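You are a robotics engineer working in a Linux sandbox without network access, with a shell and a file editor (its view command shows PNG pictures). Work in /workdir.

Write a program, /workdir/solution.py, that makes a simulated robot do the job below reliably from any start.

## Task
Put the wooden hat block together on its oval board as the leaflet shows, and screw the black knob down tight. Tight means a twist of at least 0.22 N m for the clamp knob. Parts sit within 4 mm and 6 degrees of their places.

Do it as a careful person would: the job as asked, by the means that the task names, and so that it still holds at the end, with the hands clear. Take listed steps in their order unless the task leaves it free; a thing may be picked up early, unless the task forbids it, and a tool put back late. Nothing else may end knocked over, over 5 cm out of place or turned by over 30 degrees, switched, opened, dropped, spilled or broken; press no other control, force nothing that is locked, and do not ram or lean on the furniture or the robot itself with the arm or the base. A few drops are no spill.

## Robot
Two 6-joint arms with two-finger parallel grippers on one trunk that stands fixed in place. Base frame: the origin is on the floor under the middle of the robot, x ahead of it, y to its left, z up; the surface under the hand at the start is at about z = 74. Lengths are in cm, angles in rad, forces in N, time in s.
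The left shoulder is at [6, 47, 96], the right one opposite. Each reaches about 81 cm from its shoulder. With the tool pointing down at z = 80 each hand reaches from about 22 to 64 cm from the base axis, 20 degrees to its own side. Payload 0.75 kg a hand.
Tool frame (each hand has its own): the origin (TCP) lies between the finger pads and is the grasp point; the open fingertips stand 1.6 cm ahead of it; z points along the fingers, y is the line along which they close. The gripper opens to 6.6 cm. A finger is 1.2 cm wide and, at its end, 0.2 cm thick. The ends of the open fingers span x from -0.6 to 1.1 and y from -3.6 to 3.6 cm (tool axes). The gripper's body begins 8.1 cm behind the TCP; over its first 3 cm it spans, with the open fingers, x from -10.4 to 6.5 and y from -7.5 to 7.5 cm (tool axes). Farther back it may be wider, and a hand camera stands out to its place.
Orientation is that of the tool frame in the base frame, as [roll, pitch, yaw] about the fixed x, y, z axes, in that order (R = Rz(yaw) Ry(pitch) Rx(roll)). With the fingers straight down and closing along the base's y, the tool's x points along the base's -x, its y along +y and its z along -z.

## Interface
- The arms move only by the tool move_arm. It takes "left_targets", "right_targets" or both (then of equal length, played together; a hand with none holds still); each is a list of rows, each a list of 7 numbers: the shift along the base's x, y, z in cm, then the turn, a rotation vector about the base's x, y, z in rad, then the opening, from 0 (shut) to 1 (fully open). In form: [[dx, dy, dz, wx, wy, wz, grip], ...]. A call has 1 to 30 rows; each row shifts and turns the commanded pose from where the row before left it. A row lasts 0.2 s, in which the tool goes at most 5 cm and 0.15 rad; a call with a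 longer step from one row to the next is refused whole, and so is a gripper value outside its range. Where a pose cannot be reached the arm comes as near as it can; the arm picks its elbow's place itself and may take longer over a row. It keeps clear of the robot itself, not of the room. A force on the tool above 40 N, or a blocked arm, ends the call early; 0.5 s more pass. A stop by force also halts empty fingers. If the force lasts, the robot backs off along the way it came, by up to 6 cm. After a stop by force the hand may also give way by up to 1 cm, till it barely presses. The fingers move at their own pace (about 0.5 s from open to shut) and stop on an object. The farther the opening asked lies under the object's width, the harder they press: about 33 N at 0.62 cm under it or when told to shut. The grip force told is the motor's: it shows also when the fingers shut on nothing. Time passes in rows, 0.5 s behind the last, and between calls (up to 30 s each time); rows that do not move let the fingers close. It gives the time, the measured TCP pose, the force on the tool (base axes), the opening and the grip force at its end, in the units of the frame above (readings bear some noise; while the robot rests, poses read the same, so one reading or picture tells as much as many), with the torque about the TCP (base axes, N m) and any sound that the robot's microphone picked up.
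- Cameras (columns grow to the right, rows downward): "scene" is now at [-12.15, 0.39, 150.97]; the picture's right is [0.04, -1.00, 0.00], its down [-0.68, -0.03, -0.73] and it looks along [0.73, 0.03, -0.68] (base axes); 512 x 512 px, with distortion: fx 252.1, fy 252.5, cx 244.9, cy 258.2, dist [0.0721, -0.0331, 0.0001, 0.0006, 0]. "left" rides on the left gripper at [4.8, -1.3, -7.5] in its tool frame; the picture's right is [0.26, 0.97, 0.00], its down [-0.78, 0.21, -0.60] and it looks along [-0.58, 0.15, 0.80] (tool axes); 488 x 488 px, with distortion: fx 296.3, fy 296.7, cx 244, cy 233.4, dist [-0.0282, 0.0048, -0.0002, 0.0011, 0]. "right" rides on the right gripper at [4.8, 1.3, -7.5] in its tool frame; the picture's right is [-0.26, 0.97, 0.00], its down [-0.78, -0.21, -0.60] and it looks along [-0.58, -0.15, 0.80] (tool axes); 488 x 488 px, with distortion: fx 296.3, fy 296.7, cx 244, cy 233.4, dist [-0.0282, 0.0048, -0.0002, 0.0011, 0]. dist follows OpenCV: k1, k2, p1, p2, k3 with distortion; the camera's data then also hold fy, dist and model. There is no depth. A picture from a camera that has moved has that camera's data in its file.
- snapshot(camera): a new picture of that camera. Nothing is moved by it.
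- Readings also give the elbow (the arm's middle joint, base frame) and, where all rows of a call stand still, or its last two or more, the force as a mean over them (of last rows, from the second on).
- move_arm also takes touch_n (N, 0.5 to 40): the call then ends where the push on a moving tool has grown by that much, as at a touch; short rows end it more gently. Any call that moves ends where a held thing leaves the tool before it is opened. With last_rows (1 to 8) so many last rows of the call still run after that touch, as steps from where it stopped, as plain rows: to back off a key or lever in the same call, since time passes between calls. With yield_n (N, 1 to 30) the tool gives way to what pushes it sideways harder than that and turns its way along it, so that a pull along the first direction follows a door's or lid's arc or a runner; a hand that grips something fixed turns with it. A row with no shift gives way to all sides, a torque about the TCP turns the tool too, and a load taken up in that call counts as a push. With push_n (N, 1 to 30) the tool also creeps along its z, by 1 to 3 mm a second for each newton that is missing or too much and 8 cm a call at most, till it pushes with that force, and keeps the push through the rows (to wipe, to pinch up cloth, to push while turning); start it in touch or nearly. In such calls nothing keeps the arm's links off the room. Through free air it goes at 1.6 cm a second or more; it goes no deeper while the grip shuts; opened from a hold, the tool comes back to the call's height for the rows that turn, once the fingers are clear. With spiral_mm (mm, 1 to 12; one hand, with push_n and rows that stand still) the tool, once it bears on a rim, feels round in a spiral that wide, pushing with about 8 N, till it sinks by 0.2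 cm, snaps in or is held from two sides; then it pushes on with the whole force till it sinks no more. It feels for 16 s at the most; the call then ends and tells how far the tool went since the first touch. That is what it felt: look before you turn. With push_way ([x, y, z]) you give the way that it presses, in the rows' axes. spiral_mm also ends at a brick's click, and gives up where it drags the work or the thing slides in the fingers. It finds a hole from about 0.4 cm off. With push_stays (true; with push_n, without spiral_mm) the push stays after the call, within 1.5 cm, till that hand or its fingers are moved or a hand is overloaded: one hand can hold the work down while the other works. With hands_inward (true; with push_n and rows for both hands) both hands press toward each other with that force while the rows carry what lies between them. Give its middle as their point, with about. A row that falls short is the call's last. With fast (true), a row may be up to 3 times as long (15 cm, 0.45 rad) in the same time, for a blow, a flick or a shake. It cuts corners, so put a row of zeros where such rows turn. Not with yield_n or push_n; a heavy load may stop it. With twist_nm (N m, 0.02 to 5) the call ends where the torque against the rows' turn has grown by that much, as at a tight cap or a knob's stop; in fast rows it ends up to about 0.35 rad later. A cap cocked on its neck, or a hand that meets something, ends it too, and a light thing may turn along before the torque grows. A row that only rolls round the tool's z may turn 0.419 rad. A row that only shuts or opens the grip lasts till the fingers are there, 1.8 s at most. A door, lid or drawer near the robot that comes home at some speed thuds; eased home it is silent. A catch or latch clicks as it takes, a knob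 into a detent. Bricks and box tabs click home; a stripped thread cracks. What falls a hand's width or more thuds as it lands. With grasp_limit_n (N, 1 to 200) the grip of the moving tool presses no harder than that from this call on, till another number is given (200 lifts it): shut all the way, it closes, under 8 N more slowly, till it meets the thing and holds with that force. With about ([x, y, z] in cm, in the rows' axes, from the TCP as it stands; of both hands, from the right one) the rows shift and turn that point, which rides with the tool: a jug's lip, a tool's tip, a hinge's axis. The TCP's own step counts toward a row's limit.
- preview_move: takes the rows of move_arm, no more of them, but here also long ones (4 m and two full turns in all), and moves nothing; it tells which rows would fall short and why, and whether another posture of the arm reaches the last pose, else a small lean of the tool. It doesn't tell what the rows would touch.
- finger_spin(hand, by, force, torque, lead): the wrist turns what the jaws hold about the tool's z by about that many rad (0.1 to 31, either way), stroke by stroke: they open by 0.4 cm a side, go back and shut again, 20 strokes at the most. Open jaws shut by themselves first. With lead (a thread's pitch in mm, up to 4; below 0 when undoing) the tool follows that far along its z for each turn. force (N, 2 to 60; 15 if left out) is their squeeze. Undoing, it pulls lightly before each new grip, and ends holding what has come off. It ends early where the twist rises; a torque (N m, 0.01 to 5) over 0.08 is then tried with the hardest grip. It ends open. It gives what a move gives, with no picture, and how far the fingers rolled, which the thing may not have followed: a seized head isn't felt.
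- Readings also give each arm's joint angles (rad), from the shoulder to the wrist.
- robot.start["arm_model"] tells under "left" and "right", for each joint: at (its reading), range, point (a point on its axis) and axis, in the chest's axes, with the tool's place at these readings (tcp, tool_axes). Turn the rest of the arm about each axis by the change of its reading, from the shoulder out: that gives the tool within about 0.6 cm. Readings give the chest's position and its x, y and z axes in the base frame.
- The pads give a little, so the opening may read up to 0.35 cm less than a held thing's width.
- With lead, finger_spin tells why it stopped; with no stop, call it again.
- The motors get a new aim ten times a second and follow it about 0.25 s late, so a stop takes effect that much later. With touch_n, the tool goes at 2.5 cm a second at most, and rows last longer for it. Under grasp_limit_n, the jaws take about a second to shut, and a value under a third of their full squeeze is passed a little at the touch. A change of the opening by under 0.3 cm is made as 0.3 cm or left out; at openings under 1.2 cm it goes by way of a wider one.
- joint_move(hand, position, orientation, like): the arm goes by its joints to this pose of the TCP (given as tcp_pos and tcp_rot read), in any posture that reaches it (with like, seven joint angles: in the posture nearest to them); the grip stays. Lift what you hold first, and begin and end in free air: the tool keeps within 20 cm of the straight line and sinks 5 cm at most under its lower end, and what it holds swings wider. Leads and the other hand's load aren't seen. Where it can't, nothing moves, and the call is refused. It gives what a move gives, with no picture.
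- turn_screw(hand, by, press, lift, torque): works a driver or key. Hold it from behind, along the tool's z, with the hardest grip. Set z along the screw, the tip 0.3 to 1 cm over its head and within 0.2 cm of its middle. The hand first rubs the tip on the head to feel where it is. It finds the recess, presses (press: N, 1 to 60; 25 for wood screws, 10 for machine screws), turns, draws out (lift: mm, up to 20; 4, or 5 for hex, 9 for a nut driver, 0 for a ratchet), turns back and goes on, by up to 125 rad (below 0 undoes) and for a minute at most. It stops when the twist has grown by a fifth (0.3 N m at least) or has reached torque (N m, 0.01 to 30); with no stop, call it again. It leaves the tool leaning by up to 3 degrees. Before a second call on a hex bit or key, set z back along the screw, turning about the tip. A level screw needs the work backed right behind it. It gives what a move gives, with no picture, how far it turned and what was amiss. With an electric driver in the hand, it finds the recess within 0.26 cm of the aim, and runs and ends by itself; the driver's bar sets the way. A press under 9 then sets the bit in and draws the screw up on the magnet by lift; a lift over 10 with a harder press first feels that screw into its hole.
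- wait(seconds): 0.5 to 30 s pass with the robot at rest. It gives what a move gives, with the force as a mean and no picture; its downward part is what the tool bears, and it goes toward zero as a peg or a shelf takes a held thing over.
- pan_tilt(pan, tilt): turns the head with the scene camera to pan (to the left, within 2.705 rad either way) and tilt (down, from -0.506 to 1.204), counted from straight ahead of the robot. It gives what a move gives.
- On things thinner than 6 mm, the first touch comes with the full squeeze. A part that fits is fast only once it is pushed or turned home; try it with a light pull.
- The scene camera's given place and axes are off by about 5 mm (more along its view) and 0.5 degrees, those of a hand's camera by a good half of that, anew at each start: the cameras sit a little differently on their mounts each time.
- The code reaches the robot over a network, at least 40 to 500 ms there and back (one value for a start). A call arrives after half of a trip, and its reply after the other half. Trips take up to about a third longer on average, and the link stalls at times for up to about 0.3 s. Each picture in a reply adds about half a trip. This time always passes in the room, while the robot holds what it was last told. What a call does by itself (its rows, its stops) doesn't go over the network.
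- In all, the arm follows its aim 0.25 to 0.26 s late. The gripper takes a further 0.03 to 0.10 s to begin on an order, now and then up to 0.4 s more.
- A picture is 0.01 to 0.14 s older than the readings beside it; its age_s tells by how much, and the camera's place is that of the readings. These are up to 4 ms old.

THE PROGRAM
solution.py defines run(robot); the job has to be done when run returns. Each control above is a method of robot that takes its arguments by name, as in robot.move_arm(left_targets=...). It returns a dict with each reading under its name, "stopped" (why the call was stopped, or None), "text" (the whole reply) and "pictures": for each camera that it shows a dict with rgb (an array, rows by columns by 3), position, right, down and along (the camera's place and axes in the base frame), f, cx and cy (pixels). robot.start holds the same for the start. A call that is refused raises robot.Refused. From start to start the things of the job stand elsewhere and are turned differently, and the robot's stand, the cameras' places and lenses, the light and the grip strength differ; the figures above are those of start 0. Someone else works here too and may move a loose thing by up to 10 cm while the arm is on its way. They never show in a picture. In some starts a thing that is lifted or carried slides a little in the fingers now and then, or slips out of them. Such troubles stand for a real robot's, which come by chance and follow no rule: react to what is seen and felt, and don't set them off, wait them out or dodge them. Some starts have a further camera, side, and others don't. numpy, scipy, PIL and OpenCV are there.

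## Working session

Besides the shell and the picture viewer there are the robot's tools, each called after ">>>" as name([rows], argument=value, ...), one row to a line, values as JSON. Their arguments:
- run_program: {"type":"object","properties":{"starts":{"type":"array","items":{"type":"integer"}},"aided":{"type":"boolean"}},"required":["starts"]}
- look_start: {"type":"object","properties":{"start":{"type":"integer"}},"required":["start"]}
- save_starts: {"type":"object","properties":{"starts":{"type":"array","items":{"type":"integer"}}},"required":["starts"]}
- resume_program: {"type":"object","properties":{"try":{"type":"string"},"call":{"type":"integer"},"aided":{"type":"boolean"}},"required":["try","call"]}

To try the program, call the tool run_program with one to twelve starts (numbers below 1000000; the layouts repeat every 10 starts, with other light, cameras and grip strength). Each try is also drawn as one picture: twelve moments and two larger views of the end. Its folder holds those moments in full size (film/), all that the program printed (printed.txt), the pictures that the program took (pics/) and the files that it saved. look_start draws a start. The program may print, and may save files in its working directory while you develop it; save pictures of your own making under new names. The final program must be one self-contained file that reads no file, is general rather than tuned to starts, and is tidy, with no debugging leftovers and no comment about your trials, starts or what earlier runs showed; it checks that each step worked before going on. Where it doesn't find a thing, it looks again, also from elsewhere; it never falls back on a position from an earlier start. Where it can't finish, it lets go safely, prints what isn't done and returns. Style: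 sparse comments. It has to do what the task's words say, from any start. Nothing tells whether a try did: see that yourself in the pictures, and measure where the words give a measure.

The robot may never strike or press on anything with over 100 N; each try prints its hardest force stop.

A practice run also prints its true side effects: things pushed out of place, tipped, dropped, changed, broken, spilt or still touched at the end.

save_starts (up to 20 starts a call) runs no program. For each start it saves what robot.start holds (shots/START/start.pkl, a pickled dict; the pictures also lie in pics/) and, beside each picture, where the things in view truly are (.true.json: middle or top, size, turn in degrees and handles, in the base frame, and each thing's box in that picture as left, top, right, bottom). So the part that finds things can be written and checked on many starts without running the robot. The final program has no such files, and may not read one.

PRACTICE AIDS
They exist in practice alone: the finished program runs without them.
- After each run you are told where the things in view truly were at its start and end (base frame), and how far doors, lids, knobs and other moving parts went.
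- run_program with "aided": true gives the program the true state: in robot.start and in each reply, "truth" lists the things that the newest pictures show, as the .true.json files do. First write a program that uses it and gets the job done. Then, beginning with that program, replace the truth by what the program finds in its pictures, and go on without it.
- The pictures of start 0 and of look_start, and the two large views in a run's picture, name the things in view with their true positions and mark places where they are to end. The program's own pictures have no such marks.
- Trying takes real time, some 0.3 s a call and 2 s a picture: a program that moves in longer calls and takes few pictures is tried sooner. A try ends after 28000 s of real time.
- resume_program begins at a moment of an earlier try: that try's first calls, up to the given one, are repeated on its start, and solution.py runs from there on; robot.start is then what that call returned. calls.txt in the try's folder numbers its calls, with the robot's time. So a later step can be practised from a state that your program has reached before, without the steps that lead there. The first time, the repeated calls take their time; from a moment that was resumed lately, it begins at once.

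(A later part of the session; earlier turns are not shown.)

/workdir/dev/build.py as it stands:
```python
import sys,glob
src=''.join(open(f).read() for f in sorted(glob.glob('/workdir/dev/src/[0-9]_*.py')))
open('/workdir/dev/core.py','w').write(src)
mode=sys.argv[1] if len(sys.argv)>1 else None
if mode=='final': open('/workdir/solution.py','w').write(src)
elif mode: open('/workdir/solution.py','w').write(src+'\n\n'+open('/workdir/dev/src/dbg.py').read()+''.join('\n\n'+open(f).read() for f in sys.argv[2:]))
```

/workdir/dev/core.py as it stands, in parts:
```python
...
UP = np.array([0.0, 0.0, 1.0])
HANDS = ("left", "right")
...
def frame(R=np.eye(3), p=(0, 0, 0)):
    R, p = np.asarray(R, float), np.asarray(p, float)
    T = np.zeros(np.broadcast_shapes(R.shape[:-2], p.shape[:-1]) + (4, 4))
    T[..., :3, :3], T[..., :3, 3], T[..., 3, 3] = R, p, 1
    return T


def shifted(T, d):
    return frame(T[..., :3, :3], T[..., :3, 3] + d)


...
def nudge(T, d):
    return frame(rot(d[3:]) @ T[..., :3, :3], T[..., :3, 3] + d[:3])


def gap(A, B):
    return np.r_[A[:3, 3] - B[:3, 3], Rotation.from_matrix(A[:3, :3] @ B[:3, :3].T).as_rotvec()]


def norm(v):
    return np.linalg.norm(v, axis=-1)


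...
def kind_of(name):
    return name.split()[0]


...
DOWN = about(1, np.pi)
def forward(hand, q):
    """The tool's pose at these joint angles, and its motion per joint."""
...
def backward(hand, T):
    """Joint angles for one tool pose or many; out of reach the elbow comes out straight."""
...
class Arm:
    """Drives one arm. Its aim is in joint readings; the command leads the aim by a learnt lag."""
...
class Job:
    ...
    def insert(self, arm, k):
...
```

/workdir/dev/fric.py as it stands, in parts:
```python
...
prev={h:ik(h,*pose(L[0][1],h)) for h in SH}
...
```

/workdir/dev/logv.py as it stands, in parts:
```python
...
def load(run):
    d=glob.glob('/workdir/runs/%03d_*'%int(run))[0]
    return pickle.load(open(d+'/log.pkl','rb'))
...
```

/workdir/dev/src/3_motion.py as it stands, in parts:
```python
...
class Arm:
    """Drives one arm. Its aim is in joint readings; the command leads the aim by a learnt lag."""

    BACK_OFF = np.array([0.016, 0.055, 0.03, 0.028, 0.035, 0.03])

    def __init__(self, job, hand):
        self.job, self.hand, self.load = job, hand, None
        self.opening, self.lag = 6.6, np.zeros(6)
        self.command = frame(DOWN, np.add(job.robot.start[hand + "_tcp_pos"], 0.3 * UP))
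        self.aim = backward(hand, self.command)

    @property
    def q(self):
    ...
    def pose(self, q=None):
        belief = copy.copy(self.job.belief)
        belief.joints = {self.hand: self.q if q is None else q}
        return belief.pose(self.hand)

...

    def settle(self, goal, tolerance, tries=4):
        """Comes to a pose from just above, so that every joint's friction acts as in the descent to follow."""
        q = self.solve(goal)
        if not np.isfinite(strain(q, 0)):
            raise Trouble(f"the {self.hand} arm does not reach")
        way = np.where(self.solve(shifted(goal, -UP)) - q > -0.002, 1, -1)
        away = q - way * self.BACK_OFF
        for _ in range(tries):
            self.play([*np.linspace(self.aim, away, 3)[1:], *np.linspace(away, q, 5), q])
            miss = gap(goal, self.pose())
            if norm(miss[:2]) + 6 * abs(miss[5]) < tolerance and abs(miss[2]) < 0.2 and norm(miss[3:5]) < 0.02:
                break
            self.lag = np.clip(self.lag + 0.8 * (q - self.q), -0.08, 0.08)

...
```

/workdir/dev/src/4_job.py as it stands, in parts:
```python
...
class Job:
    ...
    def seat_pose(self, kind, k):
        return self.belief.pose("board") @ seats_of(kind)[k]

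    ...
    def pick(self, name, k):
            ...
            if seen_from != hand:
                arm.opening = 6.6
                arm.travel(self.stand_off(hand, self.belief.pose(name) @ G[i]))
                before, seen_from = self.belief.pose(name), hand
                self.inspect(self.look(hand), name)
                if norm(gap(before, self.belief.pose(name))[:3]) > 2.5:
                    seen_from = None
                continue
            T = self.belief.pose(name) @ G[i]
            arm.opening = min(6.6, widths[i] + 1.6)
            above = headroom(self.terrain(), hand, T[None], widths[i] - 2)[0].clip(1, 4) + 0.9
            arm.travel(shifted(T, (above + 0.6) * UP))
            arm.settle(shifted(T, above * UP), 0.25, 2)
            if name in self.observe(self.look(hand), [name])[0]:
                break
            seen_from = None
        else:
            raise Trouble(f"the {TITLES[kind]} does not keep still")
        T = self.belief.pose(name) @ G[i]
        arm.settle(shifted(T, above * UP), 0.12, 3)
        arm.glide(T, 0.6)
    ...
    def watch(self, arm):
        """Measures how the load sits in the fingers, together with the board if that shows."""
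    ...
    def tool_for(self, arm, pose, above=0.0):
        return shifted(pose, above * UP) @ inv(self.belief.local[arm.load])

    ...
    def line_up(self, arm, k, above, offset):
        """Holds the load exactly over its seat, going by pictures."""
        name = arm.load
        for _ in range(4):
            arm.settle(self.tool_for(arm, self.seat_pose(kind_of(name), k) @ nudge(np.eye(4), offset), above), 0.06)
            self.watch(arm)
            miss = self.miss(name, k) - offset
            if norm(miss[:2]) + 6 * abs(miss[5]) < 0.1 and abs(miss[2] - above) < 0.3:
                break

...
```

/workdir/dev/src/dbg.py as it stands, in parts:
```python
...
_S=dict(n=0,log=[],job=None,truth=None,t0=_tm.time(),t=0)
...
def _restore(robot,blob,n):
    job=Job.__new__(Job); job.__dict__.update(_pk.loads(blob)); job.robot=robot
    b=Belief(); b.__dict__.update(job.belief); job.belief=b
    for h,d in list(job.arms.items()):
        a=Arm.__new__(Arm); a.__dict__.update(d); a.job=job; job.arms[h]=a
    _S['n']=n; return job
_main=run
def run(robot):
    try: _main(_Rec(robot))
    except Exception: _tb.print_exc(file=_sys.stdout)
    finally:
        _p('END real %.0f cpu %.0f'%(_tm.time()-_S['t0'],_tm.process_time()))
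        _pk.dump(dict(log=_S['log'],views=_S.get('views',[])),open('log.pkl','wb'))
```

```bash
cd /workdir; sed -n 1,105p runs/010_start1/printed.txt | grep -v "observe" | cut -c1-190
```

```text
   1    1.6   glide (-0.07 -0.05 -0.08 | 0.4 0.5 -0.3) F [-5.2, 6.7, -4.1]
   2    6.0   glide (-0.44 -0.20 0.08 | -0.4 0.5 -0.3) F [-3.0, -1.1, -3.0]
   3    7.4   glide (0.03 -0.04 -0.34 | -0.8 0.5 0.2) F [1.3, 1.6, 0.4]
   4   11.0   glide (0.03 0.02 -0.27 | 0.3 0.6 0.4) F [-3.5, 1.2, -3.5]
   6   12.3 survey leaflet(80.6 0.0 74.0 -88) hat(80.6 43.5 74.0 0) board(46.1 0.1 74.0 90) side1(61.1 36.6 74.0 -84) short1(42.9 27.9 74.0 -169) long1(32.1 -34.4 74.0 -94) short2(44.2 -26.8
  14   41.0 calibrated left [ 0.015 -0.001  0.005 -0.05   0.025 -0.02   0.748 -0.058  0.069] sd [0.015 0.004 0.004 0.002 0.002 0.004 0.667 0.574 0.137] mount (-0.10 0.02 -0.10 | 0.2 -0.5 0.0
  23   63.5 calibrated right [-0.014 -0.004  0.003  0.037  0.024 -0.009  0.537 -0.144 -0.11 ] sd [0.01  0.004 0.004 0.002 0.002 0.004 0.501 0.395 0.135] mount (0.12 0.02 0.30 | 0.0 0.0 0.0)
  23   63.5 CHECKPOINT ('long',) real 56
  25   70.3 survey leaflet(80.6 0.0 74.0 -88) hat(80.6 43.5 74.0 0) board(45.7 -0.0 74.0 90) side1(60.9 36.5 74.0 -84) short1(42.6 27.8 74.0 -170) long1(31.8 -34.6 74.0 -94) short2(43.9 -26.
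  25   70.3   plan long 1 0 3.17 right at [-2.3 -1.3  1.1] lean -30 
  25   70.3   plan long 1 1 0.29 right at [ 0.  -1.5  1. ] lean 5 
  25   70.3   plan long 2 0 3.54 left at [ 3.5 -1.   1.1] lean -25 
  25   70.3   plan long 2 1 0.21 left at [ 0.  -1.5  1. ] lean 5 
  25   70.3   plan long 1 0 3.17 right at [-2.3 -1.3  1.1] lean -30 
  27   75.9   inspect long 1 (31.5 -34.4 74.0 -94)
  27   75.9   plan long 1 0 3.17 right at [-2.3 -1.3  1.1] lean -30 
  29   80.8   settle 1 (0.00 -0.04 0.17 | -0.1 0.3 -0.1) lag [0. 0. 0. 0. 0. 0.]
  31   83.7   settle 1 (0.09 0.01 0.17 | -0.2 0.3 0.0) lag [0. 0. 0. 0. 0. 0.]
  32   86.0   glide (0.00 -0.13 0.11 | -0.5 0.3 -0.0) F [-0.3, -1.1, 1.8]
  33   87.6   grip 0.00 -> 4.67 20.8
  34   89.4   glide (-0.14 -0.18 -0.69 | -0.7 1.0 0.2) F [2.9, 2.0, -6.6]
  35   89.4   held long 1 w 4.67 in hand (-0.10 0.01 0.03 | -0.3 -0.0 -0.1) slack (0.00 -0.02 0.04 | 0.1 -0.0 0.0) miss 
  38   97.8   held long 1 w 4.67 in hand (0.01 0.01 -0.00 | -0.2 0.1 0.1) slack (0.00 -0.00 0.00 | 0.0 -0.0 0.0) miss (-0.43 0.52 2.34 | 1.4 1.4 0.3)
  42  108.0   settle 4 (-0.14 -0.03 -0.33 | -0.4 0.4 0.4) lag [  4. -16.   9.   7. -22.   5.]
  43  108.0   held long 1 w 4.67 in hand (-0.03 -0.01 -0.01 | -0.2 -0.5 0.2) slack (0.00 -0.00 0.00 | 0.0 -0.0 0.0) miss (-0.03 0.11 1.95 | 0.6 -0.3 0.3)
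  47  118.2   settle 4 (-0.19 -0.25 -0.38 | -0.4 0.7 -0.1) lag [  6. -12.  -3.   4. -14.   4.]
  48  118.2   held long 1 w 4.67 in hand (0.00 0.00 -0.00 | -0.0 0.0 -0.0) slack (0.00 -0.00 0.00 | 0.0 -0.0 0.0) miss (-0.24 0.15 1.91 | 0.7 0.3 -0.1)
  52  128.4   settle 4 (-0.01 0.18 -0.04 | 0.1 -0.0 -0.3) lag [ 1. -6. -6.  5. -2.  0.]
  53  128.4   held long 1 w 4.67 in hand (0.00 0.00 0.00 | 0.1 0.0 -0.1) slack (0.00 -0.00 0.00 | 0.0 -0.0 0.0) miss (0.19 -0.08 2.24 | -0.1 -0.2 -0.1)
  57  138.6   settle 4 (-0.02 -0.15 -0.38 | -0.2 0.3 -0.1) lag [  5.  -8. -10.  -1.  -1.   7.]
  58  138.6   held long 1 w 4.67 in hand (0.00 0.00 -0.00 | -0.0 0.0 0.0) slack (0.00 -0.00 0.00 | 0.0 -0.0 0.0) miss (-0.15 -0.05 1.90 | 0.3 0.1 -0.1)
  59  141.5   glide (-0.04 0.04 0.18 | -0.3 0.2 0.4) F [-0.5, -0.4, 2.1]
  60  143.2   glide (-0.01 0.05 0.52 | -0.1 0.2 0.2) F [-1.5, -2.7, 4.5]
  61  143.2   held long 1 w 4.67 in hand (-0.00 0.00 -0.01 | -0.1 -0.1 0.1) slack (-0.02 0.01 -0.01 | 0.0 0.0 -0.0) miss (0.05 -0.02 0.12 | 0.3 -0.2 0.1)
  62  145.3   grip 5.50 -> 5.48 0.0
  63  147.6   glide (-0.42 -0.19 -1.80 | -0.6 1.2 0.3) F [10.8, 7.0, -3.4]
  64  147.6 SEATED long1(0.04 -0.01 0.10 | -0.1 -0.1 0.2)
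  64  147.6 CHECKPOINT ('long',) real 139
  66  153.8 survey leaflet(80.6 0.0 74.0 -88) hat(80.6 43.5 74.0 0) board(45.7 -0.0 74.0 90) side1(60.9 36.5 74.0 -84) short1(42.6 27.8 74.0 -170) short2(43.8 -27.0 74.0 -155) centre1(58.5 -
  66  153.8   plan long 2 1 0.21 left at [ 0.  -1.5  1. ] lean 5 
  66  153.8   plan long 2 1 0.21 left at [ 0.  -1.5  1. ] lean 5 
  68  158.8   inspect long 2 (31.7 31.0 74.0 -87)
  68  158.8   plan long 2 1 0.21 left at [ 0.  -1.5  1. ] lean 5 
  71  166.2   settle 2 (-0.05 -0.12 0.10 | -0.4 -0.0 -0.3) lag [ -3.   7.   6.  10. -21. -18.]
  75  174.0   settle 3 (0.03 -0.05 0.24 | 0.3 0.0 -0.1) lag [ -3.  15.   4.  17. -29. -29.]
  76  176.0   glide (0.06 0.01 -0.01 | -0.1 -0.0 0.3) F [0.4, -0.3, 2.9]
  77  177.6   grip 0.00 -> 4.67 21.4
  78  179.4   glide (-0.44 0.29 -0.75 | 0.8 1.1 0.3) F [0.2, -1.5, -6.3]
  79  179.4   held long 2 w 4.67 in hand (-0.03 0.00 0.01 | -0.5 -0.3 0.1) slack (-0.01 0.06 -0.05 | 0.2 0.1 0.1) miss 
  81  184.5   held long 2 w 4.67 in hand (-0.04 0.00 0.02 | -0.3 0.1 -0.1) slack (0.01 -0.05 -0.10 | -0.0 0.1 -0.1) miss (-0.30 -0.02 2.11 | 0.3 0.8 0.6)
  85  194.7   settle 4 (0.15 0.11 0.08 | -0.0 -0.1 -0.0) lag [ -2.   1.  -3.   9. -15.  -9.]
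  86  194.7   held long 2 w 4.67 in hand (-0.02 0.00 0.00 | -0.0 -0.4 -0.0) slack (0.02 -0.03 -0.10 | -0.0 0.1 -0.1) miss (-0.12 0.21 2.36 | 0.1 -0.5 -0.1)
  90  204.9   settle 4 (0.04 -0.15 0.23 | -0.1 -0.2 -0.0) lag [ -1.  -0.   1.   9. -14.  -8.]
  91  204.9   held long 2 w 4.67 in hand (-0.01 0.00 0.01 | 0.0 -0.0 -0.0) slack (0.01 -0.05 -0.08 | -0.1 0.1 -0.1) miss (0.11 0.07 2.52 | 0.2 -0.2 -0.0)
  92  207.8   settle 1 (-0.01 0.05 -0.11 | 0.1 0.2 0.1) lag [ -1.  -0.   1.   9. -14.  -8.]
  93  207.8   held long 2 w 4.67 in hand (-0.00 -0.00 -0.00 | -0.0 0.0 -0.0) slack (0.01 -0.04 -0.07 | -0.0 0.1 -0.1) miss (-0.11 0.02 2.19 | -0.2 0.2 -0.0)
  97  218.1   settle 4 (-0.06 0.06 0.11 | 0.2 0.1 0.1) lag [ -3.   3. -10.  11.  -8.  -7.]
  98  218.1   held long 2 w 4.67 in hand (-0.01 -0.00 0.00 | 0.0 0.0 -0.0) slack (0.00 -0.04 -0.07 | -0.0 0.1 -0.1) miss (-0.09 -0.03 2.39 | -0.2 0.1 0.0)
  99  221.0   glide (-0.08 0.01 0.12 | 0.2 0.1 -0.2) F [-0.7, 0.8, 2.0]
 100  222.7   glide (-0.03 -0.07 0.38 | -0.1 -0.0 -0.0) F [2.6, -5.1, 9.6]
 101  222.7   held long 2 w 4.67 in hand (0.01 -0.01 -0.05 | 0.1 0.2 -0.1) slack (0.00 -0.02 -0.07 | -0.0 0.2 -0.1) miss (0.04 0.02 0.01 | -0.1 0.0 0.1)
 102  224.8   grip 5.50 -> 5.48 0.1
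 103  227.0   glide (-0.21 0.39 -2.01 | 1.8 0.9 -0.2) F [3.3, -4.0, -4.6]
 104  227.0 SEATED long1(0.06 -0.01 0.07 | -0.2 -0.0 0.3) long2(0.00 0.01 0.04 | -0.3 0.1 -0.0)
 104  227.0 CHECKPOINT ('short',) real 210
 106  233.1 survey leaflet(80.6 0.0 74.0 -88) hat(80.6 43.5 74.0 0) board(45.6 -0.0 74.0 90) side1(60.8 36.5 74.0 -84) short1(42.6 27.8 74.0 -170) short2(43.8 -27.0 74.0 -155) centre1(58.4 -
 106  233.1   plan short 1 0 0.00 left at [1. 0. 1.] lean 0 
 106  233.1   plan short 1 1 7.65 left at [ 0.2 -3.8  1. ] lean -35 
 106  233.1   plan short 2 0 8.50 right at [1. 0. 1.] lean 0 stop (46.5 -25.3 74.0 0)
 106  233.1   plan short 2 1 0.00 right at [1. 0. 1.] lean 0 
 106  233.1   plan short 1 0 0.00 left at [1. 0. 1.] lean 0 
 108  239.6   inspect short 1 (42.6 27.8 74.0 -170)
 108  239.6   plan short 1 0 0.00 left at [1. 0. 1.] lean 0 
 111  247.0   settle 2 (0.14 0.09 0.04 | 0.1 -0.4 -0.2) lag [  2.   7.  -3.  -1. -13.   4.]
 114  252.3   settle 2 (0.05 -0.05 -0.06 | 0.2 -0.2 -0.1) lag [ -1.   8.  -3.  -4. -10.   0.]
```

```bash
cd /workdir; grep -n "observe" runs/010_start1/printed.txt | awk '{print $2}' | tr '\n' ' '; python dev/logv.py 10 34,38,46,62,120,140 1.2
```

```text
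8 10 12 14 17 19 21 23 25 30 35 38 43 48 53 58 61 64 66 72 79 81 86 91 93 98 101 104 106 112 118 120 125 130 135 140 143 146 
```

View /tmp/v.png

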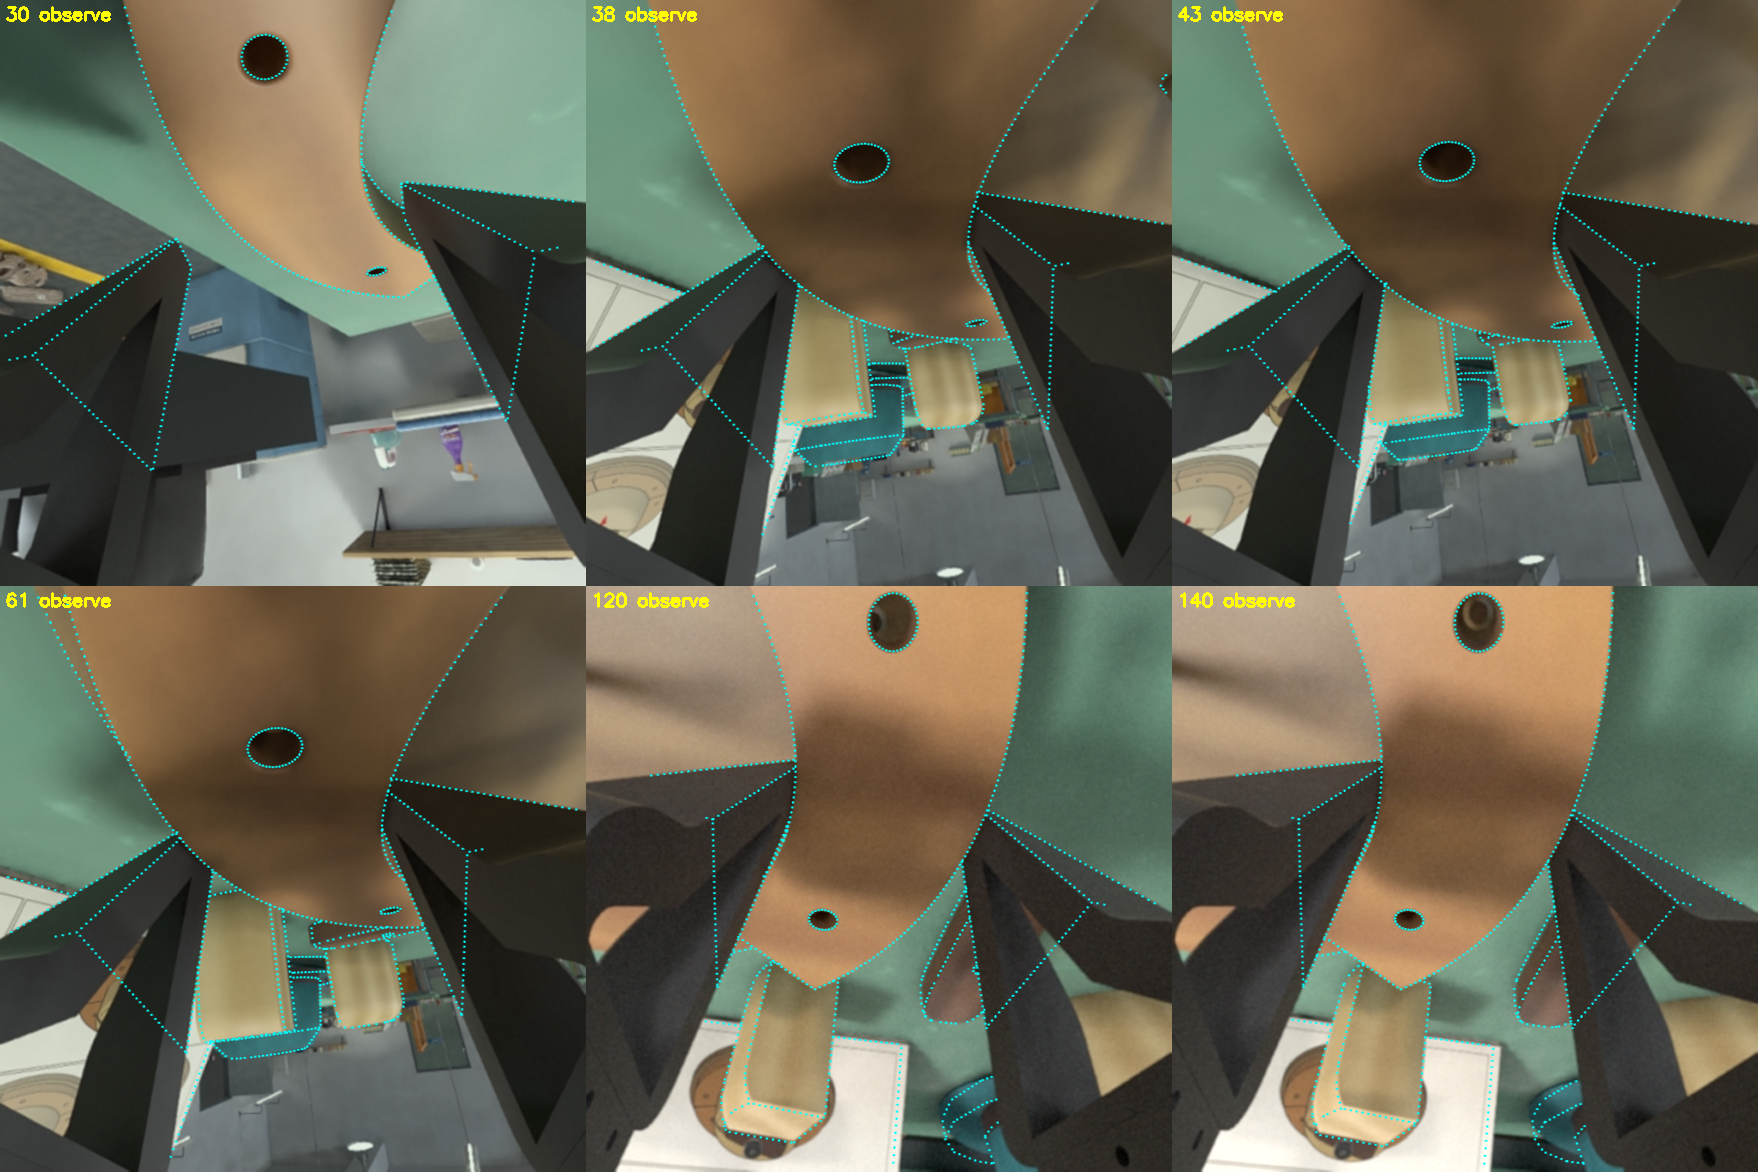

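```bash
cd /workdir; cat > dev/jerr.py <<'EOF'
import sys; sys.path.insert(0,'/workdir/dev')
from logv import *
def series(run):
    L=load(run)['log']; st=L[0][2]
    rd=lambda r,h: frame(Rotation.from_euler('xyz',r[h+'_tcp_rot']).as_matrix(),r[h+'_tcp_pos'])
    cmd={h:frame(DOWN,np.add(st[h+'_tcp_pos'],.3*UP)) for h in HANDS}; out=[]
    for i,(c,k,r) in enumerate(L):
        if c=='move_arm':
            for h in HANDS:
                if h+'_targets' in k:
                    for row in k[h+'_targets']: cmd[h]=nudge(cmd[h],np.array(row[:6]))
                    out.append((i,h,len(k[h+'_targets']),backward(h,cmd[h]),backward(h,rd(r,h)),r))
    return out
if __name__=='__main__':
    a,b=int(sys.argv[2]),int(sys.argv[3])
    for i,h,n,qc,q,r in series(sys.argv[1]):
        if a<=i<=b: print(i,h[0],n,'cmd',(qc*1000).round().astype(int),'err',((q-qc)*1000).round(1))
EOF
python dev/jerr.py 10 36 60; python dev/jerr.py 10 119 142
```

```text
36 r 30 cmd [ 645 1061  728  388  967 -921] err [ 1.3  4.1 24.4 -7.   1.   0.3]
37 r 1 cmd [ 645 1061  728  388  967 -921] err [ 1.3  5.3 20.9 -7.6  3.1  1.4]
39 r 8 cmd [ 645 1073  748  399  933 -940] err [-2.2  1.1 13.1 -2.7 -2.2 -1.7]
40 r 8 cmd [ 646 1072  738  401  934 -939] err [ -5.   14.1 -10.6  -8.   15.8  -1.2]
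41 r 8 cmd [ 649 1062  755  406  920 -939] err [-4.9  8.7 -0.9 -5.  13.9 -3.7]
42 r 8 cmd [ 649 1064  750  404  919 -937] err [ -4.4  18.  -10.8  -7.   24.7  -5.6]
44 r 8 cmd [ 652 1059  750  392  916 -927] err [-3.6 14.7 -0.5 -3.8 13.4  0.1]
45 r 8 cmd [ 651 1060  743  390  924 -931] err [-2.1 11.9 -3.3 -7.3  9.3  2.3]
46 r 8 cmd [ 650 1063  744  392  928 -933] err [-5.1 11.8 -5.  -2.6 11.2 -7.8]
47 r 8 cmd [ 652 1063  745  389  928 -926] err [-6.2 11.8  5.3 -3.6 15.  -3.4]
49 r 8 cmd [ 653 1063  739  390  924 -928] err [-5.8  7.6  7.3 -4.1  6.5 -6.5]
50 r 8 cmd [ 653 1066  735  390  930 -926] err [ -5.6  18.4 -14.   -5.   16.5   1. ]
51 r 8 cmd [ 653 1058  752  391  923 -932] err [-3.3  0.  15.3 -3.1  1.8 -7.8]
52 r 8 cmd [ 651 1072  732  390  933 -926] err [-0.9  6.9  5.2 -5.   1.5  1.2]
54 r 8 cmd [ 648 1069  735  392  936 -932] err [-5.  16.3 -9.6 -6.  16.9  0.7]
55 r 8 cmd [ 651 1061  748  394  924 -933] err [ -5.9   0.9  16.9   1.3  -3.6 -10.3]
56 r 8 cmd [ 652 1072  729  388  938 -924] err [-3.7  5.3  5.7 -0.5  3.1 -5.5]
57 r 8 cmd [ 651 1070  734  388  936 -926] err [-5.9  8.7 11.   0.9  0.6 -7.5]
59 r 8 cmd [ 652 1097  736  398  905 -943] err [-4.9 12.7 -7.4 -5.3 20.4 -2.7]
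60 r 4 cmd [ 652 1112  735  402  893 -950] err [-5.8  5.6 -3.5 -2.2 21.2 -1.9]
119 l 20 cmd [-756  775 1181   57 1149 -722] err [ 5.6 -7.3 22.4 -3.8  2.3  6. ]
121 l 8 cmd [-755  794 1191   57 1119 -722] err [ -4.1 -13.2  26.3  -1.5  -6.1  -1.5]
122 l 8 cmd [-752  798 1173   61 1132 -722] err [ 0.4 -3.3 16.6 -2.8 -2.8  1.4]
123 l 8 cmd [-754  791 1177   63 1132 -724] err [ 2.3 -8.9 21.5 -3.  -4.4  5.8]
124 l 8 cmd [-756  794 1174   63 1133 -728] err [-1.  -4.3  7.2 -3.7  1.5  5. ]
126 l 8 cmd [-754  790 1186   63 1128 -727] err [ 1.6 -0.2  2.7 -5.8  9.4  7.7]
127 l 8 cmd [-756  786 1191   65 1121 -730] err [ 1.1 -2.4 13.7 -2.4 -2.2  7.8]
128 l 8 cmd [-756  787 1184   63 1128 -730] err [  0.5 -10.2  21.3  -3.5  -7.    4.6]
129 l 8 cmd [-755  794 1176   63 1134 -728] err [ 0.4 -2.4  8.7 -3.1 -1.9  7.6]
131 l 8 cmd [-755  789 1183   63 1132 -730] err [-0.7 -9.3 20.1 -4.2 -5.9  2.6]
132 l 8 cmd [-754  794 1176   64 1135 -726] err [-1.2 -6.3  8.5 -5.2  6.9  4.1]
133 l 8 cmd [-753  792 1184   65 1125 -727] err [-2.1 -7.2 10.5 -6.1  5.2 -1.2]
134 l 8 cmd [-753  793 1184   66 1125 -722] err [ 1.9 -8.6 19.2 -8.  -1.8  9.6]
136 l 8 cmd [-755  793 1178   67 1129 -730] err [-1.7 -5.7  8.3 -4.1  4.   3.7]
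137 l 8 cmd [-753  791 1185   64 1125 -727] err [ -3.9 -13.3  20.4  -2.6  -2.1   0.7]
138 l 8 cmd [-751  797 1177   62 1129 -724] err [ 0.8 -0.6 10.  -4.1 -2.2 10.1]
139 l 8 cmd [-754  788 1184   63 1130 -730] err [ 0.1 -9.1 18.5 -3.6 -8.7  5.4]
141 l 8 cmd [-755  820 1192   65 1092 -732] err [ -1.4 -10.8  22.7  -2.6  -6.2   7.4]
142 l 5 cmd [-755  844 1196   65 1063 -732] err [ -0.9 -13.9  15.5  -2.2   4.1   6.9]
```

```bash
cd /workdir; cat > /tmp/mk.py <<'EOF'
import sys; sys.path.insert(0,'/workdir/dev')
from jerr import *
n=int(sys.argv[1]); i,h,_,qc,q,r=[s for s in series(10) if s[0]<=n][-1]
open('/tmp/x2.py','w').write('''
def _main(robot):
    hand=%r; q0=np.array(%r); S=dict(cmd=forward(hand,q0)[0])
    rd=lambda r: backward(hand,frame(Rotation.from_euler('xyz',r[hand+'_tcp_rot']).as_matrix(),r[hand+'_tcp_pos']))
    def play(path):
        rows=[]
        for q in path:
            g=forward(hand,q)[0]; rows.append([*map(float,gap(g,S['cmd'])),0.]); S['cmd']=g
        S['q']=path[-1]
        return rd(robot.move_arm(**{hand+'_targets':rows}))
    S['q']=q0; rng=np.random.default_rng(1)
    T0=shifted(forward(hand,q0)[0],UP*.6); q0=backward(hand,T0); J=forward(hand,q0)[1]
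    way=np.where(backward(hand,shifted(T0,-UP))-q0>-.002,1,-1); A=Arm.BACK_OFF*way; print('way',way,'per cm',(backward(hand,shifted(T0,-UP))-q0)*1000)
    V={'present':[[.5,1,1,.75,.5,.25,0,0]],
       'slow':[[.5,1,1,.75,.55,.4,.3,.22,.16,.11,.07,.04,.02,0,0]],
       'big slow':[[.7,1.4,1.4,1.1,.85,.65,.5,.4,.32,.25,.19,.14,.1,.06,.03,0,0]],
       'dither':[[.5,1,0,-.8,-.8,0,.6,.6,0,-.45,-.45,.33,.33,-.24,-.24,.17,.17,-.12,-.12,.08,.08,-.04,0,0]]}
    for name,calls in V.items():
        E=[];D=[]
        for k in range(6):
            q=q0+rng.normal(0,.003,6)
            for c in calls: m=play([q-A*t for t in c])
            E.append(m-q)
            if k>=3:
                qs=[backward(hand,shifted(forward(hand,q)[0],-UP*z)) for z in (.2,.4,.6,.8,.8)]
                D.append(play(qs)-qs[-1])
        E=np.array(E);D=np.array(D)
        print(name,'mean',(E.mean(0)*1000).round(1),'sd',(E.std(0)*1000).round(1),'xyz sd mm',((E@J.T)[:,:3].std(0)*10).round(2))
        print('    after descent: mean',(D.mean(0)*1000).round(1),'sd',(D.std(0)*1000).round(1),'xyz sd',((D@J.T)[:,:3].std(0)*10).round(2),'drift',((D-E[3:])@J.T)[:,:3].round(2).tolist())
'''%(h,qc.tolist()))
EOF
python /tmp/mk.py 120; python dev/build.py dbg /tmp/x2.py; sed -n '118,123p' runs/010_start1/calls.txt | cut -c1-150
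```

```text
118 258.2 s snapshot
119 263.3 s move_arm
120 263.6 s snapshot
121 266.2 s move_arm
122 268.7 s move_arm
123 271.1 s move_arm
```

>>> resume_program(try="010_start1", call=119, aided=true)

```text
start 1: the program ran to its end; ended at 382 s after 36 calls; force stops 0; side effects: hb short0 is still touched; picture: runs/011_start1/film.png
truly, at the start (base frame, cm): block board middle [45.5, 0.0, 80.8], turned -90.0 degrees; long brim piece middle [31.7, 31.0, 75.1], turned -87.0 degrees; long brim piece middle [31.3, -34.4, 75.1], turned -94.0 degrees; short brim piece middle [42.6, 27.8, 75.1], turned -170.0 degrees; short brim piece middle [43.4, -26.9, 75.1], turned -155.0 degrees; crown side piece middle [60.8, 36.3, 78.6], turned -85.0 degrees; crown side piece middle [73.2, -27.6, 78.6], turned 7.0 degrees; crown end piece middle [64.4, 10.4, 78.2], turned -104.0 degrees; crown end piece middle [57.5, -21.4, 78.2], turned -68.0 degrees; centre block middle [58.1, -32.6, 78.2], turned 152.0 degrees; dark crease bar middle [56.6, 21.3, 75.0], turned 2.0 degrees; clamp knob middle [50.8, 35.7, 75.0], turned -86.0 degrees
truly, at the end (base frame, cm): block board middle [45.5, 0.0, 80.8], turned -90.0 degrees; long brim piece middle [36.8, 0.0, 76.9], turned -90.0 degrees; long brim piece middle [54.3, 0.1, 76.9], turned 90.0 degrees; short brim piece middle [45.4, 10.8, 80.6], turned 90.0 degrees; short brim piece middle [43.4, -26.9, 75.1], turned -155.0 degrees; crown side piece middle [60.8, 36.3, 78.6], turned -85.0 degrees; crown side piece middle [73.2, -27.6, 78.6], turned 7.0 degrees; crown end piece middle [64.4, 10.4, 78.2], turned -104.0 degrees; crown end piece middle [57.5, -21.4, 78.2], turned -68.0 degrees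; centre block middle [58.1, -32.6, 78.2], turned 152.0 degrees; dark crease bar middle [56.6, 21.3, 75.0], turned 2.0 degrees; clamp knob middle [50.8, 35.7, 75.0], turned -86.0 degrees; leaflet middle [79.4, 0.0, 87.3], turned -89.0 degrees
way [ 1  1  1  1 -1  1] per cm [  0.     14.654   8.      0.58  -22.617  -1.424]
present mean [-0.3 -8.2 17.7 -2.9 -5.1  3. ] sd [2.2 3.9 7.9 1.9 6.  4. ] xyz sd mm [1.18 0.78 1.12]
    after descent: mean [ 0.2 -6.9 13.8 -3.2 -1.5  3.8] sd [1.1 1.9 3.4 1.7 3.1 1.4] xyz sd [0.29 0.66 0.1 ] drift [[-0.03, 0.03, -0.1], [-0.07, 0.06, 0.07], [-0.07, 0.05, 0.09]]
slow mean [-1.3 -7.7 20.  -2.6 -6.2  2.8] sd [2.1 2.2 6.3 3.1 3.7 1.9] xyz sd mm [1.12 0.49 1.  ]
    after descent: mean [-0.7 -4.6 16.  -1.5  0.2  2.1] sd [1.6 1.9 5.  3.2 1.6 1.7] xyz sd [1.3  0.76 2.24] drift [[0.05, -0.06, 0.14], [-0.1, 0.2, -0.19], [0.01, 0.09, -0.2]]
big slow mean [ -2.2 -10.   24.3  -0.6 -10.8   1.2] sd [0.7 2.4 2.3 1.1 1.4 2.5] xyz sd mm [0.37 0.49 0.86]
    after descent: mean [ -1.1 -11.4  24.    0.2  -7.6   4.7] sd [0.1 2.7 2.4 1.2 2.7 1.1] xyz sd [0.15 0.21 0.78] drift [[-0.01, 0.04, 0.1], [-0.01, 0.03, 0.03], [0.03, 0.12, 0.05]]
dither mean [ -0.1   3.7  27.    4.6 -11.    1.8] sd [1.9 3.2 5.4 1.6 4.2 3.3] xyz sd mm [1.39 0.33 2.56]
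    after descent: mean [ 1.4 -7.1 20.6  2.8 -4.9  5.3] sd [1.  0.8 6.3 0.2 6.8 1.9] xyz sd [0.97 0.26 1.64] drift [[0.09, -0.11, 0.51], [0.15, -0.14, 0.63], [0.07, -0.07, 0.58]]
  36  381.8 END real 354 cpu 1
```

```bash
cd /workdir; head -3 runs/011_start1/calls.txt; tail -2 runs/011_start1/calls.txt
cat > dev/res.py <<'EOF'
import sys,glob,base64,subprocess,zlib
run,n,code=int(sys.argv[1]),int(sys.argv[2]),sys.argv[3]
d=glob.glob('/workdir/runs/%03d_*'%run)[0]
blob=base64.b64encode(zlib.compress(open(f'{d}/cp_{n}.pkl','rb').read())).decode()
body=''.join('    '+l+'\n' for l in code.split('\n'))
open('/tmp/xr.py','w').write(f"import base64 as _b64, zlib as _zl\n_BLOB={blob!r}\ndef _main(robot):\n    job=_restore(robot,_zl.decompress(_b64.b64decode(_BLOB)),{n})\n{body}")
subprocess.run(['python','/workdir/dev/build.py','dbg','/tmp/xr.py']); print(d.split('/')[-1],n)
EOF
python - <<'EOF'
p='/workdir/dev/src/dbg.py'; s=open(p).read()
s=s.replace("_S['n']=n; return job","_S['n']=_S['base']=n; return job")
s=s.replace("views=_S.get('views',[]))","views=_S.get('views',[]),base=_S.get('base',0))")
s=s.replace("""    except Exception: _tb.print_exc(file=_sys.stdout)
""","""    except Exception: print(''.join(l for l in _tb.format_exc().splitlines(True) if 'in new' not in l and 'r=old' not in l and '^^' not in l)[-900:])
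""")
open(p,'w').write(s)
p='/workdir/dev/src/3_motion.py'; s=open(p).read()
s=s.replace("    BACK_OFF = np.array([0.016, 0.055, 0.03, 0.028, 0.035, 0.03])\n","    BACK_OFF = np.array([0.022, 0.07, 0.042, 0.04, 0.049, 0.042])\n    APPROACH = np.array([0.5, 1, 1, 0.78, 0.58, 0.42, 0.3, 0.21, 0.14, 0.08, 0.035, 0, 0])[:, None]\n")
s=s.replace("""        away = q - way * self.BACK_OFF
        for _ in range(tries):
            self.play([*np.linspace(self.aim, away, 3)[1:], *np.linspace(away, q, 5), q])
""","""        for _ in range(tries):
            self.play(q - way * self.BACK_OFF * self.APPROACH)
""")
s=s.replace("def settle(self, goal, tolerance, tries=4):","def settle(self, goal, tolerance, tries=3):")
s=s.replace("abs(miss[2]) < 0.2 and","abs(miss[2]) < 0.3 and")
open(p,'w').write(s)
p='/workdir/dev/src/4_job.py'; s=open(p).read()
s=s.replace("""        for _ in range(4):
            arm.settle(self.tool_for(arm, self.seat_pose(kind_of(name), k) @ nudge(np.eye(4), offset), above), 0.06)
            self.watch(arm)
            miss = self.miss(name, k) - offset
            if norm(miss[:2]) + 6 * abs(miss[5]) < 0.1 and abs(miss[2] - above) < 0.3:""","""        for _ in range(3):
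            arm.settle(self.tool_for(arm, self.seat_pose(kind_of(name), k) @ nudge(np.eye(4), offset), above), 0.1)
            self.watch(arm)
            miss = self.miss(name, k) - offset
            if norm(miss[:2]) + 6 * abs(miss[5]) < 0.14 and abs(miss[2] - above) < 0.4:""")
s=s.replace("arm.settle(shifted(T, above * UP), 0.25, 2)","arm.settle(shifted(T, above * UP), 0.2, 1)")
s=s.replace("""        T = self.belief.pose(name) @ G[i]
        arm.settle(shifted(T, above * UP), 0.12, 3)
""","""        T = self.belief.pose(name) @ G[i]
        if norm(gap(T, arm.pose())[:2]) > 0.2:
            arm.settle(shifted(T, above * UP), 0.2)
""")
open(p,'w').write(s)
EOF
python dev/res.py 10 146 "for kind in ('short','side','side'): job.step(kind)
_checkpoint(job)"
```

```text
1 1.6 s move_arm
2 6.0 s move_arm
3 7.4 s move_arm
154 379.9 s move_arm
155 381.8 s move_arm
010_start1 146
```

>>> resume_program(try="010_start1", call=146, aided=true)

```text
start 1: the program ran to its end; ended at 387 s after 34 calls; force stops 0; side effects: hb side1 is still touched; picture: runs/012_start1/film.png
truly, at the start (base frame, cm): block board middle [45.5, 0.0, 80.8], turned -90.0 degrees; long brim piece middle [31.7, 31.0, 75.1], turned -87.0 degrees; long brim piece middle [31.3, -34.4, 75.1], turned -94.0 degrees; short brim piece middle [42.6, 27.8, 75.1], turned -170.0 degrees; short brim piece middle [43.4, -26.9, 75.1], turned -155.0 degrees; crown side piece middle [60.8, 36.3, 78.6], turned -85.0 degrees; crown side piece middle [73.2, -27.6, 78.6], turned 7.0 degrees; crown end piece middle [64.4, 10.4, 78.2], turned -104.0 degrees; crown end piece middle [57.5, -21.4, 78.2], turned -68.0 degrees; centre block middle [58.1, -32.6, 78.2], turned 152.0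 degrees; dark crease bar middle [56.6, 21.3, 75.0], turned 2.0 degrees; clamp knob middle [50.8, 35.7, 75.0], turned -86.0 degrees
truly, at the end (base frame, cm): block board middle [45.5, 0.0, 80.8], turned -90.0 degrees; long brim piece middle [36.8, 0.0, 76.9], turned -90.0 degrees; long brim piece middle [54.3, 0.1, 76.9], turned 90.0 degrees; short brim piece middle [45.4, 10.7, 76.9], turned 90.0 degrees; short brim piece middle [45.4, -10.7, 76.9], turned -90.0 degrees; crown side piece middle [60.8, 36.3, 78.6], turned -85.0 degrees; crown side piece middle [72.4, -27.6, 78.6], turned 8.0 degrees; crown end piece middle [64.4, 10.4, 78.2], turned -104.0 degrees; crown end piece middle [57.5, -21.4, 78.2], turned -68.0 degrees; centre block middle [58.1, -32.6, 78.2], turned 152.0 degrees; dark crease bar middle [56.6, 21.3, 75.0], turned 2.0 degrees; clamp knob middle [50.8, 35.7, 75.0], turned -86.0 degrees; leaflet middle [79.4, 0.0, 87.3], turned -89.0 degrees
9]
 166  356.2   observe right short2:0.99/182 board:1.00/28 long1:1.00/15 
 166  356.2   held short 2 w 4.67 in hand (-0.01 -0.00 -0.00 | -0.0 -0.1 0.0) slack (0.00 -0.00 -0.02 | -0.0 0.0 0.0) miss (-0.02 -0.09 0.14 | 0.2 0.3 -0.2)
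 167  358.3   grip 5.50 -> 5.45 0.0
 168  360.6   glide (-0.72 -0.32 -1.78 | -1.0 1.6 -0.1) F [0.8, 1.0, -5.1]
 169  360.6   observe right board:1.00/42 long1:1.00/20 short2:0.99/176 
 169  360.6 SEATED long1(0.09 -0.01 0.09 | -0.2 -0.0 0.4) long2(-0.00 0.02 0.05 | -0.3 0.1 -0.1) short1(0.07 -0.00 0.09 | -0.0 -0.3 -0.1) short2(0.03 -0.09 0.13 | 0.2 0.2 -0.1)
 169  360.6 CHECKPOINT ('side',) real 126
 171  366.2   observe scene board:0.95/127 long1:0.96/90 long2:0.86/102 short1:0.89/62 short2:0.77/69 
 171  366.2 survey leaflet(80.6 0.0 74.0 -88) hat(80.6 43.5 74.0 0) board(45.6 -0.0 74.0 90) side1(60.8 36.5 74.0 -84) centre1(58.4 -32.8 74.0 152) bar1(56.5 21.3 74.0 3) end1(57.8 -21.5 74.0 -69) end2(64.5 10.4 74.0 -104) side2(73.7 -27.7 74.0 7) LOST ['knob 1']
 171  366.2   plan side 1 0 4.89 left at [1.  0.1 6.1] lean 20 
 171  366.2   plan side 1 1 2.16 left at [-1.   0.1  6.1] lean 30 
 171  366.2   plan side 2 0 3.71 right at [-1.   0.1  6.1] lean -30 
 171  366.2   plan side 2 1 8.42 right at [0.  0.1 6.1] lean -35 stop (46.5 -22.3 74.0 150)
 171  366.2   plan side 2 0 3.71 right at [-1.   0.1  6.1] lean -30 
 173  373.3   inspect side 2 (73.4 -27.6 74.0 7)
 173  373.3   plan side 2 0 3.60 right at [-1.   0.1  6.1] lean -30 
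 175  379.3   settle 1 (-0.08 0.07 -0.26 | 0.5 0.6 -0.0) lag [  4.  -1. -10.   5.   3.   8.]
 176  379.3   observe right side2:1.00/120 
 177  382.6   glide (0.01 0.10 0.05 | 0.3 0.3 0.0) F [1.4, 1.0, 1.7]
 178  384.3   grip 0.00 -> 4.99 20.7
 179  386.1   glide (-0.69 -0.01 -2.56 | -0.2 2.6 0.4) F [-0.9, -0.8, -4.6]
 180  386.1   observe right side2:1.00/160 
 180  386.1   held side 2 w 4.99 in hand (-0.45 -0.31 0.17 | 1.8 -2.8 -1.1) slack (-0.01 -0.00 0.00 | 0.0 0.0 -0.0) miss 
Traceback (most recent call last):
  File "solution.py", line 1481, in run
    try: _main(_Rec(robot))
  File "solution.py", line 1492, in _main
    for kind in ('short','side','side'): job.step(kind)
  File "solution.py", line 1381, in step
    self.insert(arm, k)
  File "solution.py", line 1357, in insert
    arm.travel(tool(entry + 2.0, home))
  File "solution.py", line 879, in travel
    raise Trouble(f"the {self.hand} arm has no clear way")
<run_path>.Trouble: the right arm has no clear way

 180  386.1 END real 151 cpu 5
```

```bash
cd /workdir; python - <<'EOF'
import sys; sys.path.insert(0,'/workdir/dev')
from jerr import *
L=load(10)['log']+load(12)['log'][1:]
import jerr
jerr.load=lambda r:dict(log=L)
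S=jerr.series(10); prev={}
for i,h,n,qc,q,r in S:
    if h in prev and (i in (32,34,60,63,76,78,100,103,115,117,142,145) or i>150 and n<9):
        print(i,h[0],n,'w%.1f'%r[h+'_grip_width'],'q',q.round(2),'dcmd',((qc-prev[h])*1000).round().astype(int),'err',((q-qc)*1000).round().astype(int))
    prev[h]=qc
EOF
grep -n "survey" runs/010_start1/printed.txt runs/012_start1/printed.txt | sed 's/.*\(knob[^)]*)\).*/\1/' | cut -c1-100; cat dev/fric.py | head -20
```

```text
32 r 7 w6.3 q [ 0.78  0.53  2.04 -0.35  1.04  2.81] dcmd [  0  71  -3 -11 -65  23] err [-2  0 -3 -1 12 -4]
34 r 5 w4.7 q [ 0.78  0.49  2.04 -0.33  1.09  2.79] dcmd [  0 -70   3  10  64 -22] err [-2 25 -5  1 -1 -6]
60 r 4 w4.7 q [ 0.65  1.12  0.73  0.4   0.91 -0.95] dcmd [  0  14  -1   4 -12  -7] err [-6  6 -4 -2 21 -2]
63 r 7 w5.5 q [ 0.65  1.07  0.75  0.39  0.96 -0.93] dcmd [  0 -71 -13 -25  76  42] err [ -6  30  23  11  -8 -20]
76 l 6 w6.3 q [-0.67  0.33  2.29  0.17  0.55  0.77] dcmd [  3  79   9   9 -91 -13] err [  5 -15  -5 -19  28  28]
78 l 5 w4.7 q [-0.68  0.27  2.29  0.16  0.63  0.79] dcmd [  0 -81  -5 -14  85  17] err [  2   8   0 -18  24  25]
100 l 4 w4.7 q [-1.06  1.02  0.83  0.09  1.35  0.54] dcmd [  0  13   2   0 -15   0] err [  2  -8   7 -11  16   7]
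103 l 7 w5.5 q [-1.06  1.01  0.79  0.09  1.44  0.54] dcmd [  0 -62 -32  -1  94   4] err [ 3 38  2 -8 11  9]
115 l 6 w6.3 q [-0.52  0.52  1.9   0.06  0.69 -2.24] dcmd [  0  56   4   0 -60   0] err [ -3 -10   5  16  11 -14]
117 l 5 w4.7 q [-0.52  0.49  1.9   0.06  0.75 -2.23] dcmd [  0 -60  -4   0  65   0] err [-1 22 12 12  3 -9]
142 l 5 w4.7 q [-0.76  0.83  1.21  0.06  1.07 -0.73] dcmd [  0  24   4   0 -29   0] err [ -1 -14  15  -2   4   7]
145 l 7 w5.5 q [-0.75  0.8   1.19  0.06  1.15 -0.72] dcmd [  0 -73 -23   0  96   1] err [ 0 26 22 -5 -6 14]
151 r 5 w6.3 q [ 0.51  0.47  1.84 -0.04  0.79  1.64] dcmd [ -68  114   60    0 -173  -76] err [ 0 -2  6 -6 -1  1]
155 r 6 w6.3 q [ 0.51  0.54  1.85 -0.04  0.72  1.63] dcmd [  0  54   4   0 -58   0] err [ -6  -5   5  -3   3 -10]
156 r 3 w4.7 q [ 0.51  0.54  1.85 -0.04  0.72  1.63] dcmd [0 0 0 0 0 0] err [-6 -5  5 -5  2 -9]
157 r 5 w4.7 q [ 0.51  0.51  1.85 -0.03  0.78  1.63] dcmd [  0 -58  -5   0  63   0] err [ -6  24  11  -2  -8 -11]
164 r 8 w4.7 q [ 0.75  0.82  1.19 -0.04  1.11  0.74] dcmd [  0  31  10  -1 -39   1] err [ -4  -7  22   0 -12  -7]
165 r 5 w4.7 q [ 0.75  0.83  1.19 -0.04  1.09  0.74] dcmd [  0  24   5   0 -29   0] err [ -4 -13  16  -2   1  -5]
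167 r 3 w5.5 q [ 0.75  0.84  1.2  -0.04  1.09  0.74] dcmd [0 0 0 0 0 0] err [-4 -7 18 -1 -8 -7]
168 r 7 w5.5 q [ 0.75  0.8   1.18 -0.03  1.18  0.74] dcmd [  0 -72 -25   0  97   0] err [ -1  24  31   1 -15  -5]
174 r 5 w6.5 q [ 0.33  1.    0.69 -0.15  0.93  0.25] dcmd [ -22  320 -566   42  241  -71] err [-1  5 15  4  3 -8]
178 r 3 w5.0 q [ 0.33  1.07  0.72 -0.16  0.82  0.26] dcmd [0 0 0 0 0 0] err [ -5   9  -3   9   0 -18]
179 r 5 w5.0 q [ 0.33  1.06  0.72 -0.15  0.87  0.25] dcmd [  0 -32 -22   6  54  -9] err [ -5  33  18  12  -1 -21]
runs/010_start1/printed.txt:5:   6   12.3 survey leaflet(80.6 0.0 74.0 -88) hat(80.6 43.5 74.0 0) bo
runs/010_start1/printed.txt:18:  25   70.3 survey leaflet(80.6 0.0 74.0 -88) hat(80.6 43.5 74.0 0) b
runs/010_start1/printed.txt:58:  66  153.8 survey leaflet(80.6 0.0 74.0 -88) hat(80.6 43.5 74.0 0) b
runs/010_start1/printed.txt:95: 106  233.1 survey leaflet(80.6 0.0 74.0 -88) hat(80.6 43.5 74.0 0) b
runs/012_start1/printed.txt:3: 148  318.9 survey leaflet(80.6 0.0 74.0 -88) hat(80.6 43.5 74.0 0) bo
runs/012_start1/printed.txt:31: 171  366.2 survey leaflet(80.6 0.0 74.0 -88) hat(80.6 43.5 74.0 0) b
import sys; sys.path.insert(0,'dev')
from explore_lib import *
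import pickle
L=pickle.load(open('runs/004_start0/log.pkl','rb'))
def pose(r,h): return np.array(r[h+'_tcp_pos'],float), Rot.from_euler('xyz',r[h+'_tcp_rot']).as_matrix()
def jac(h,q):
    p,R=fk(h,q); J=np.zeros((6,6))
    for j in range(6):
        d=q.copy(); d[j]+=1e-5; p2,R2=fk(h,d)
        J[:3,j]=(p2-p)/1e-5/100; J[3:,j]=Rot.from_matrix(R2@R.T).as_rotvec()/1e-5
    return J
cmd={h:[pose(L[0][1],h)[0]+[0,0,0.3],DOWN.copy()] for h in SH}
prev={h:ik(h,*pose(L[0][1],h)) for h in SH}
D={h:[] for h in SH}
for t,r in L[1:]:
    if t[0]!='move': continue
    h=t[1]
    for row in t[2]:
        q_before=ik(h,*cmd[h])
        cmd[h][0]=cmd[h][0]+row[:3]; cmd[h][1]=Rot.from_rotvec(row[3:6]).as_matrix()@cmd[h][1]
```

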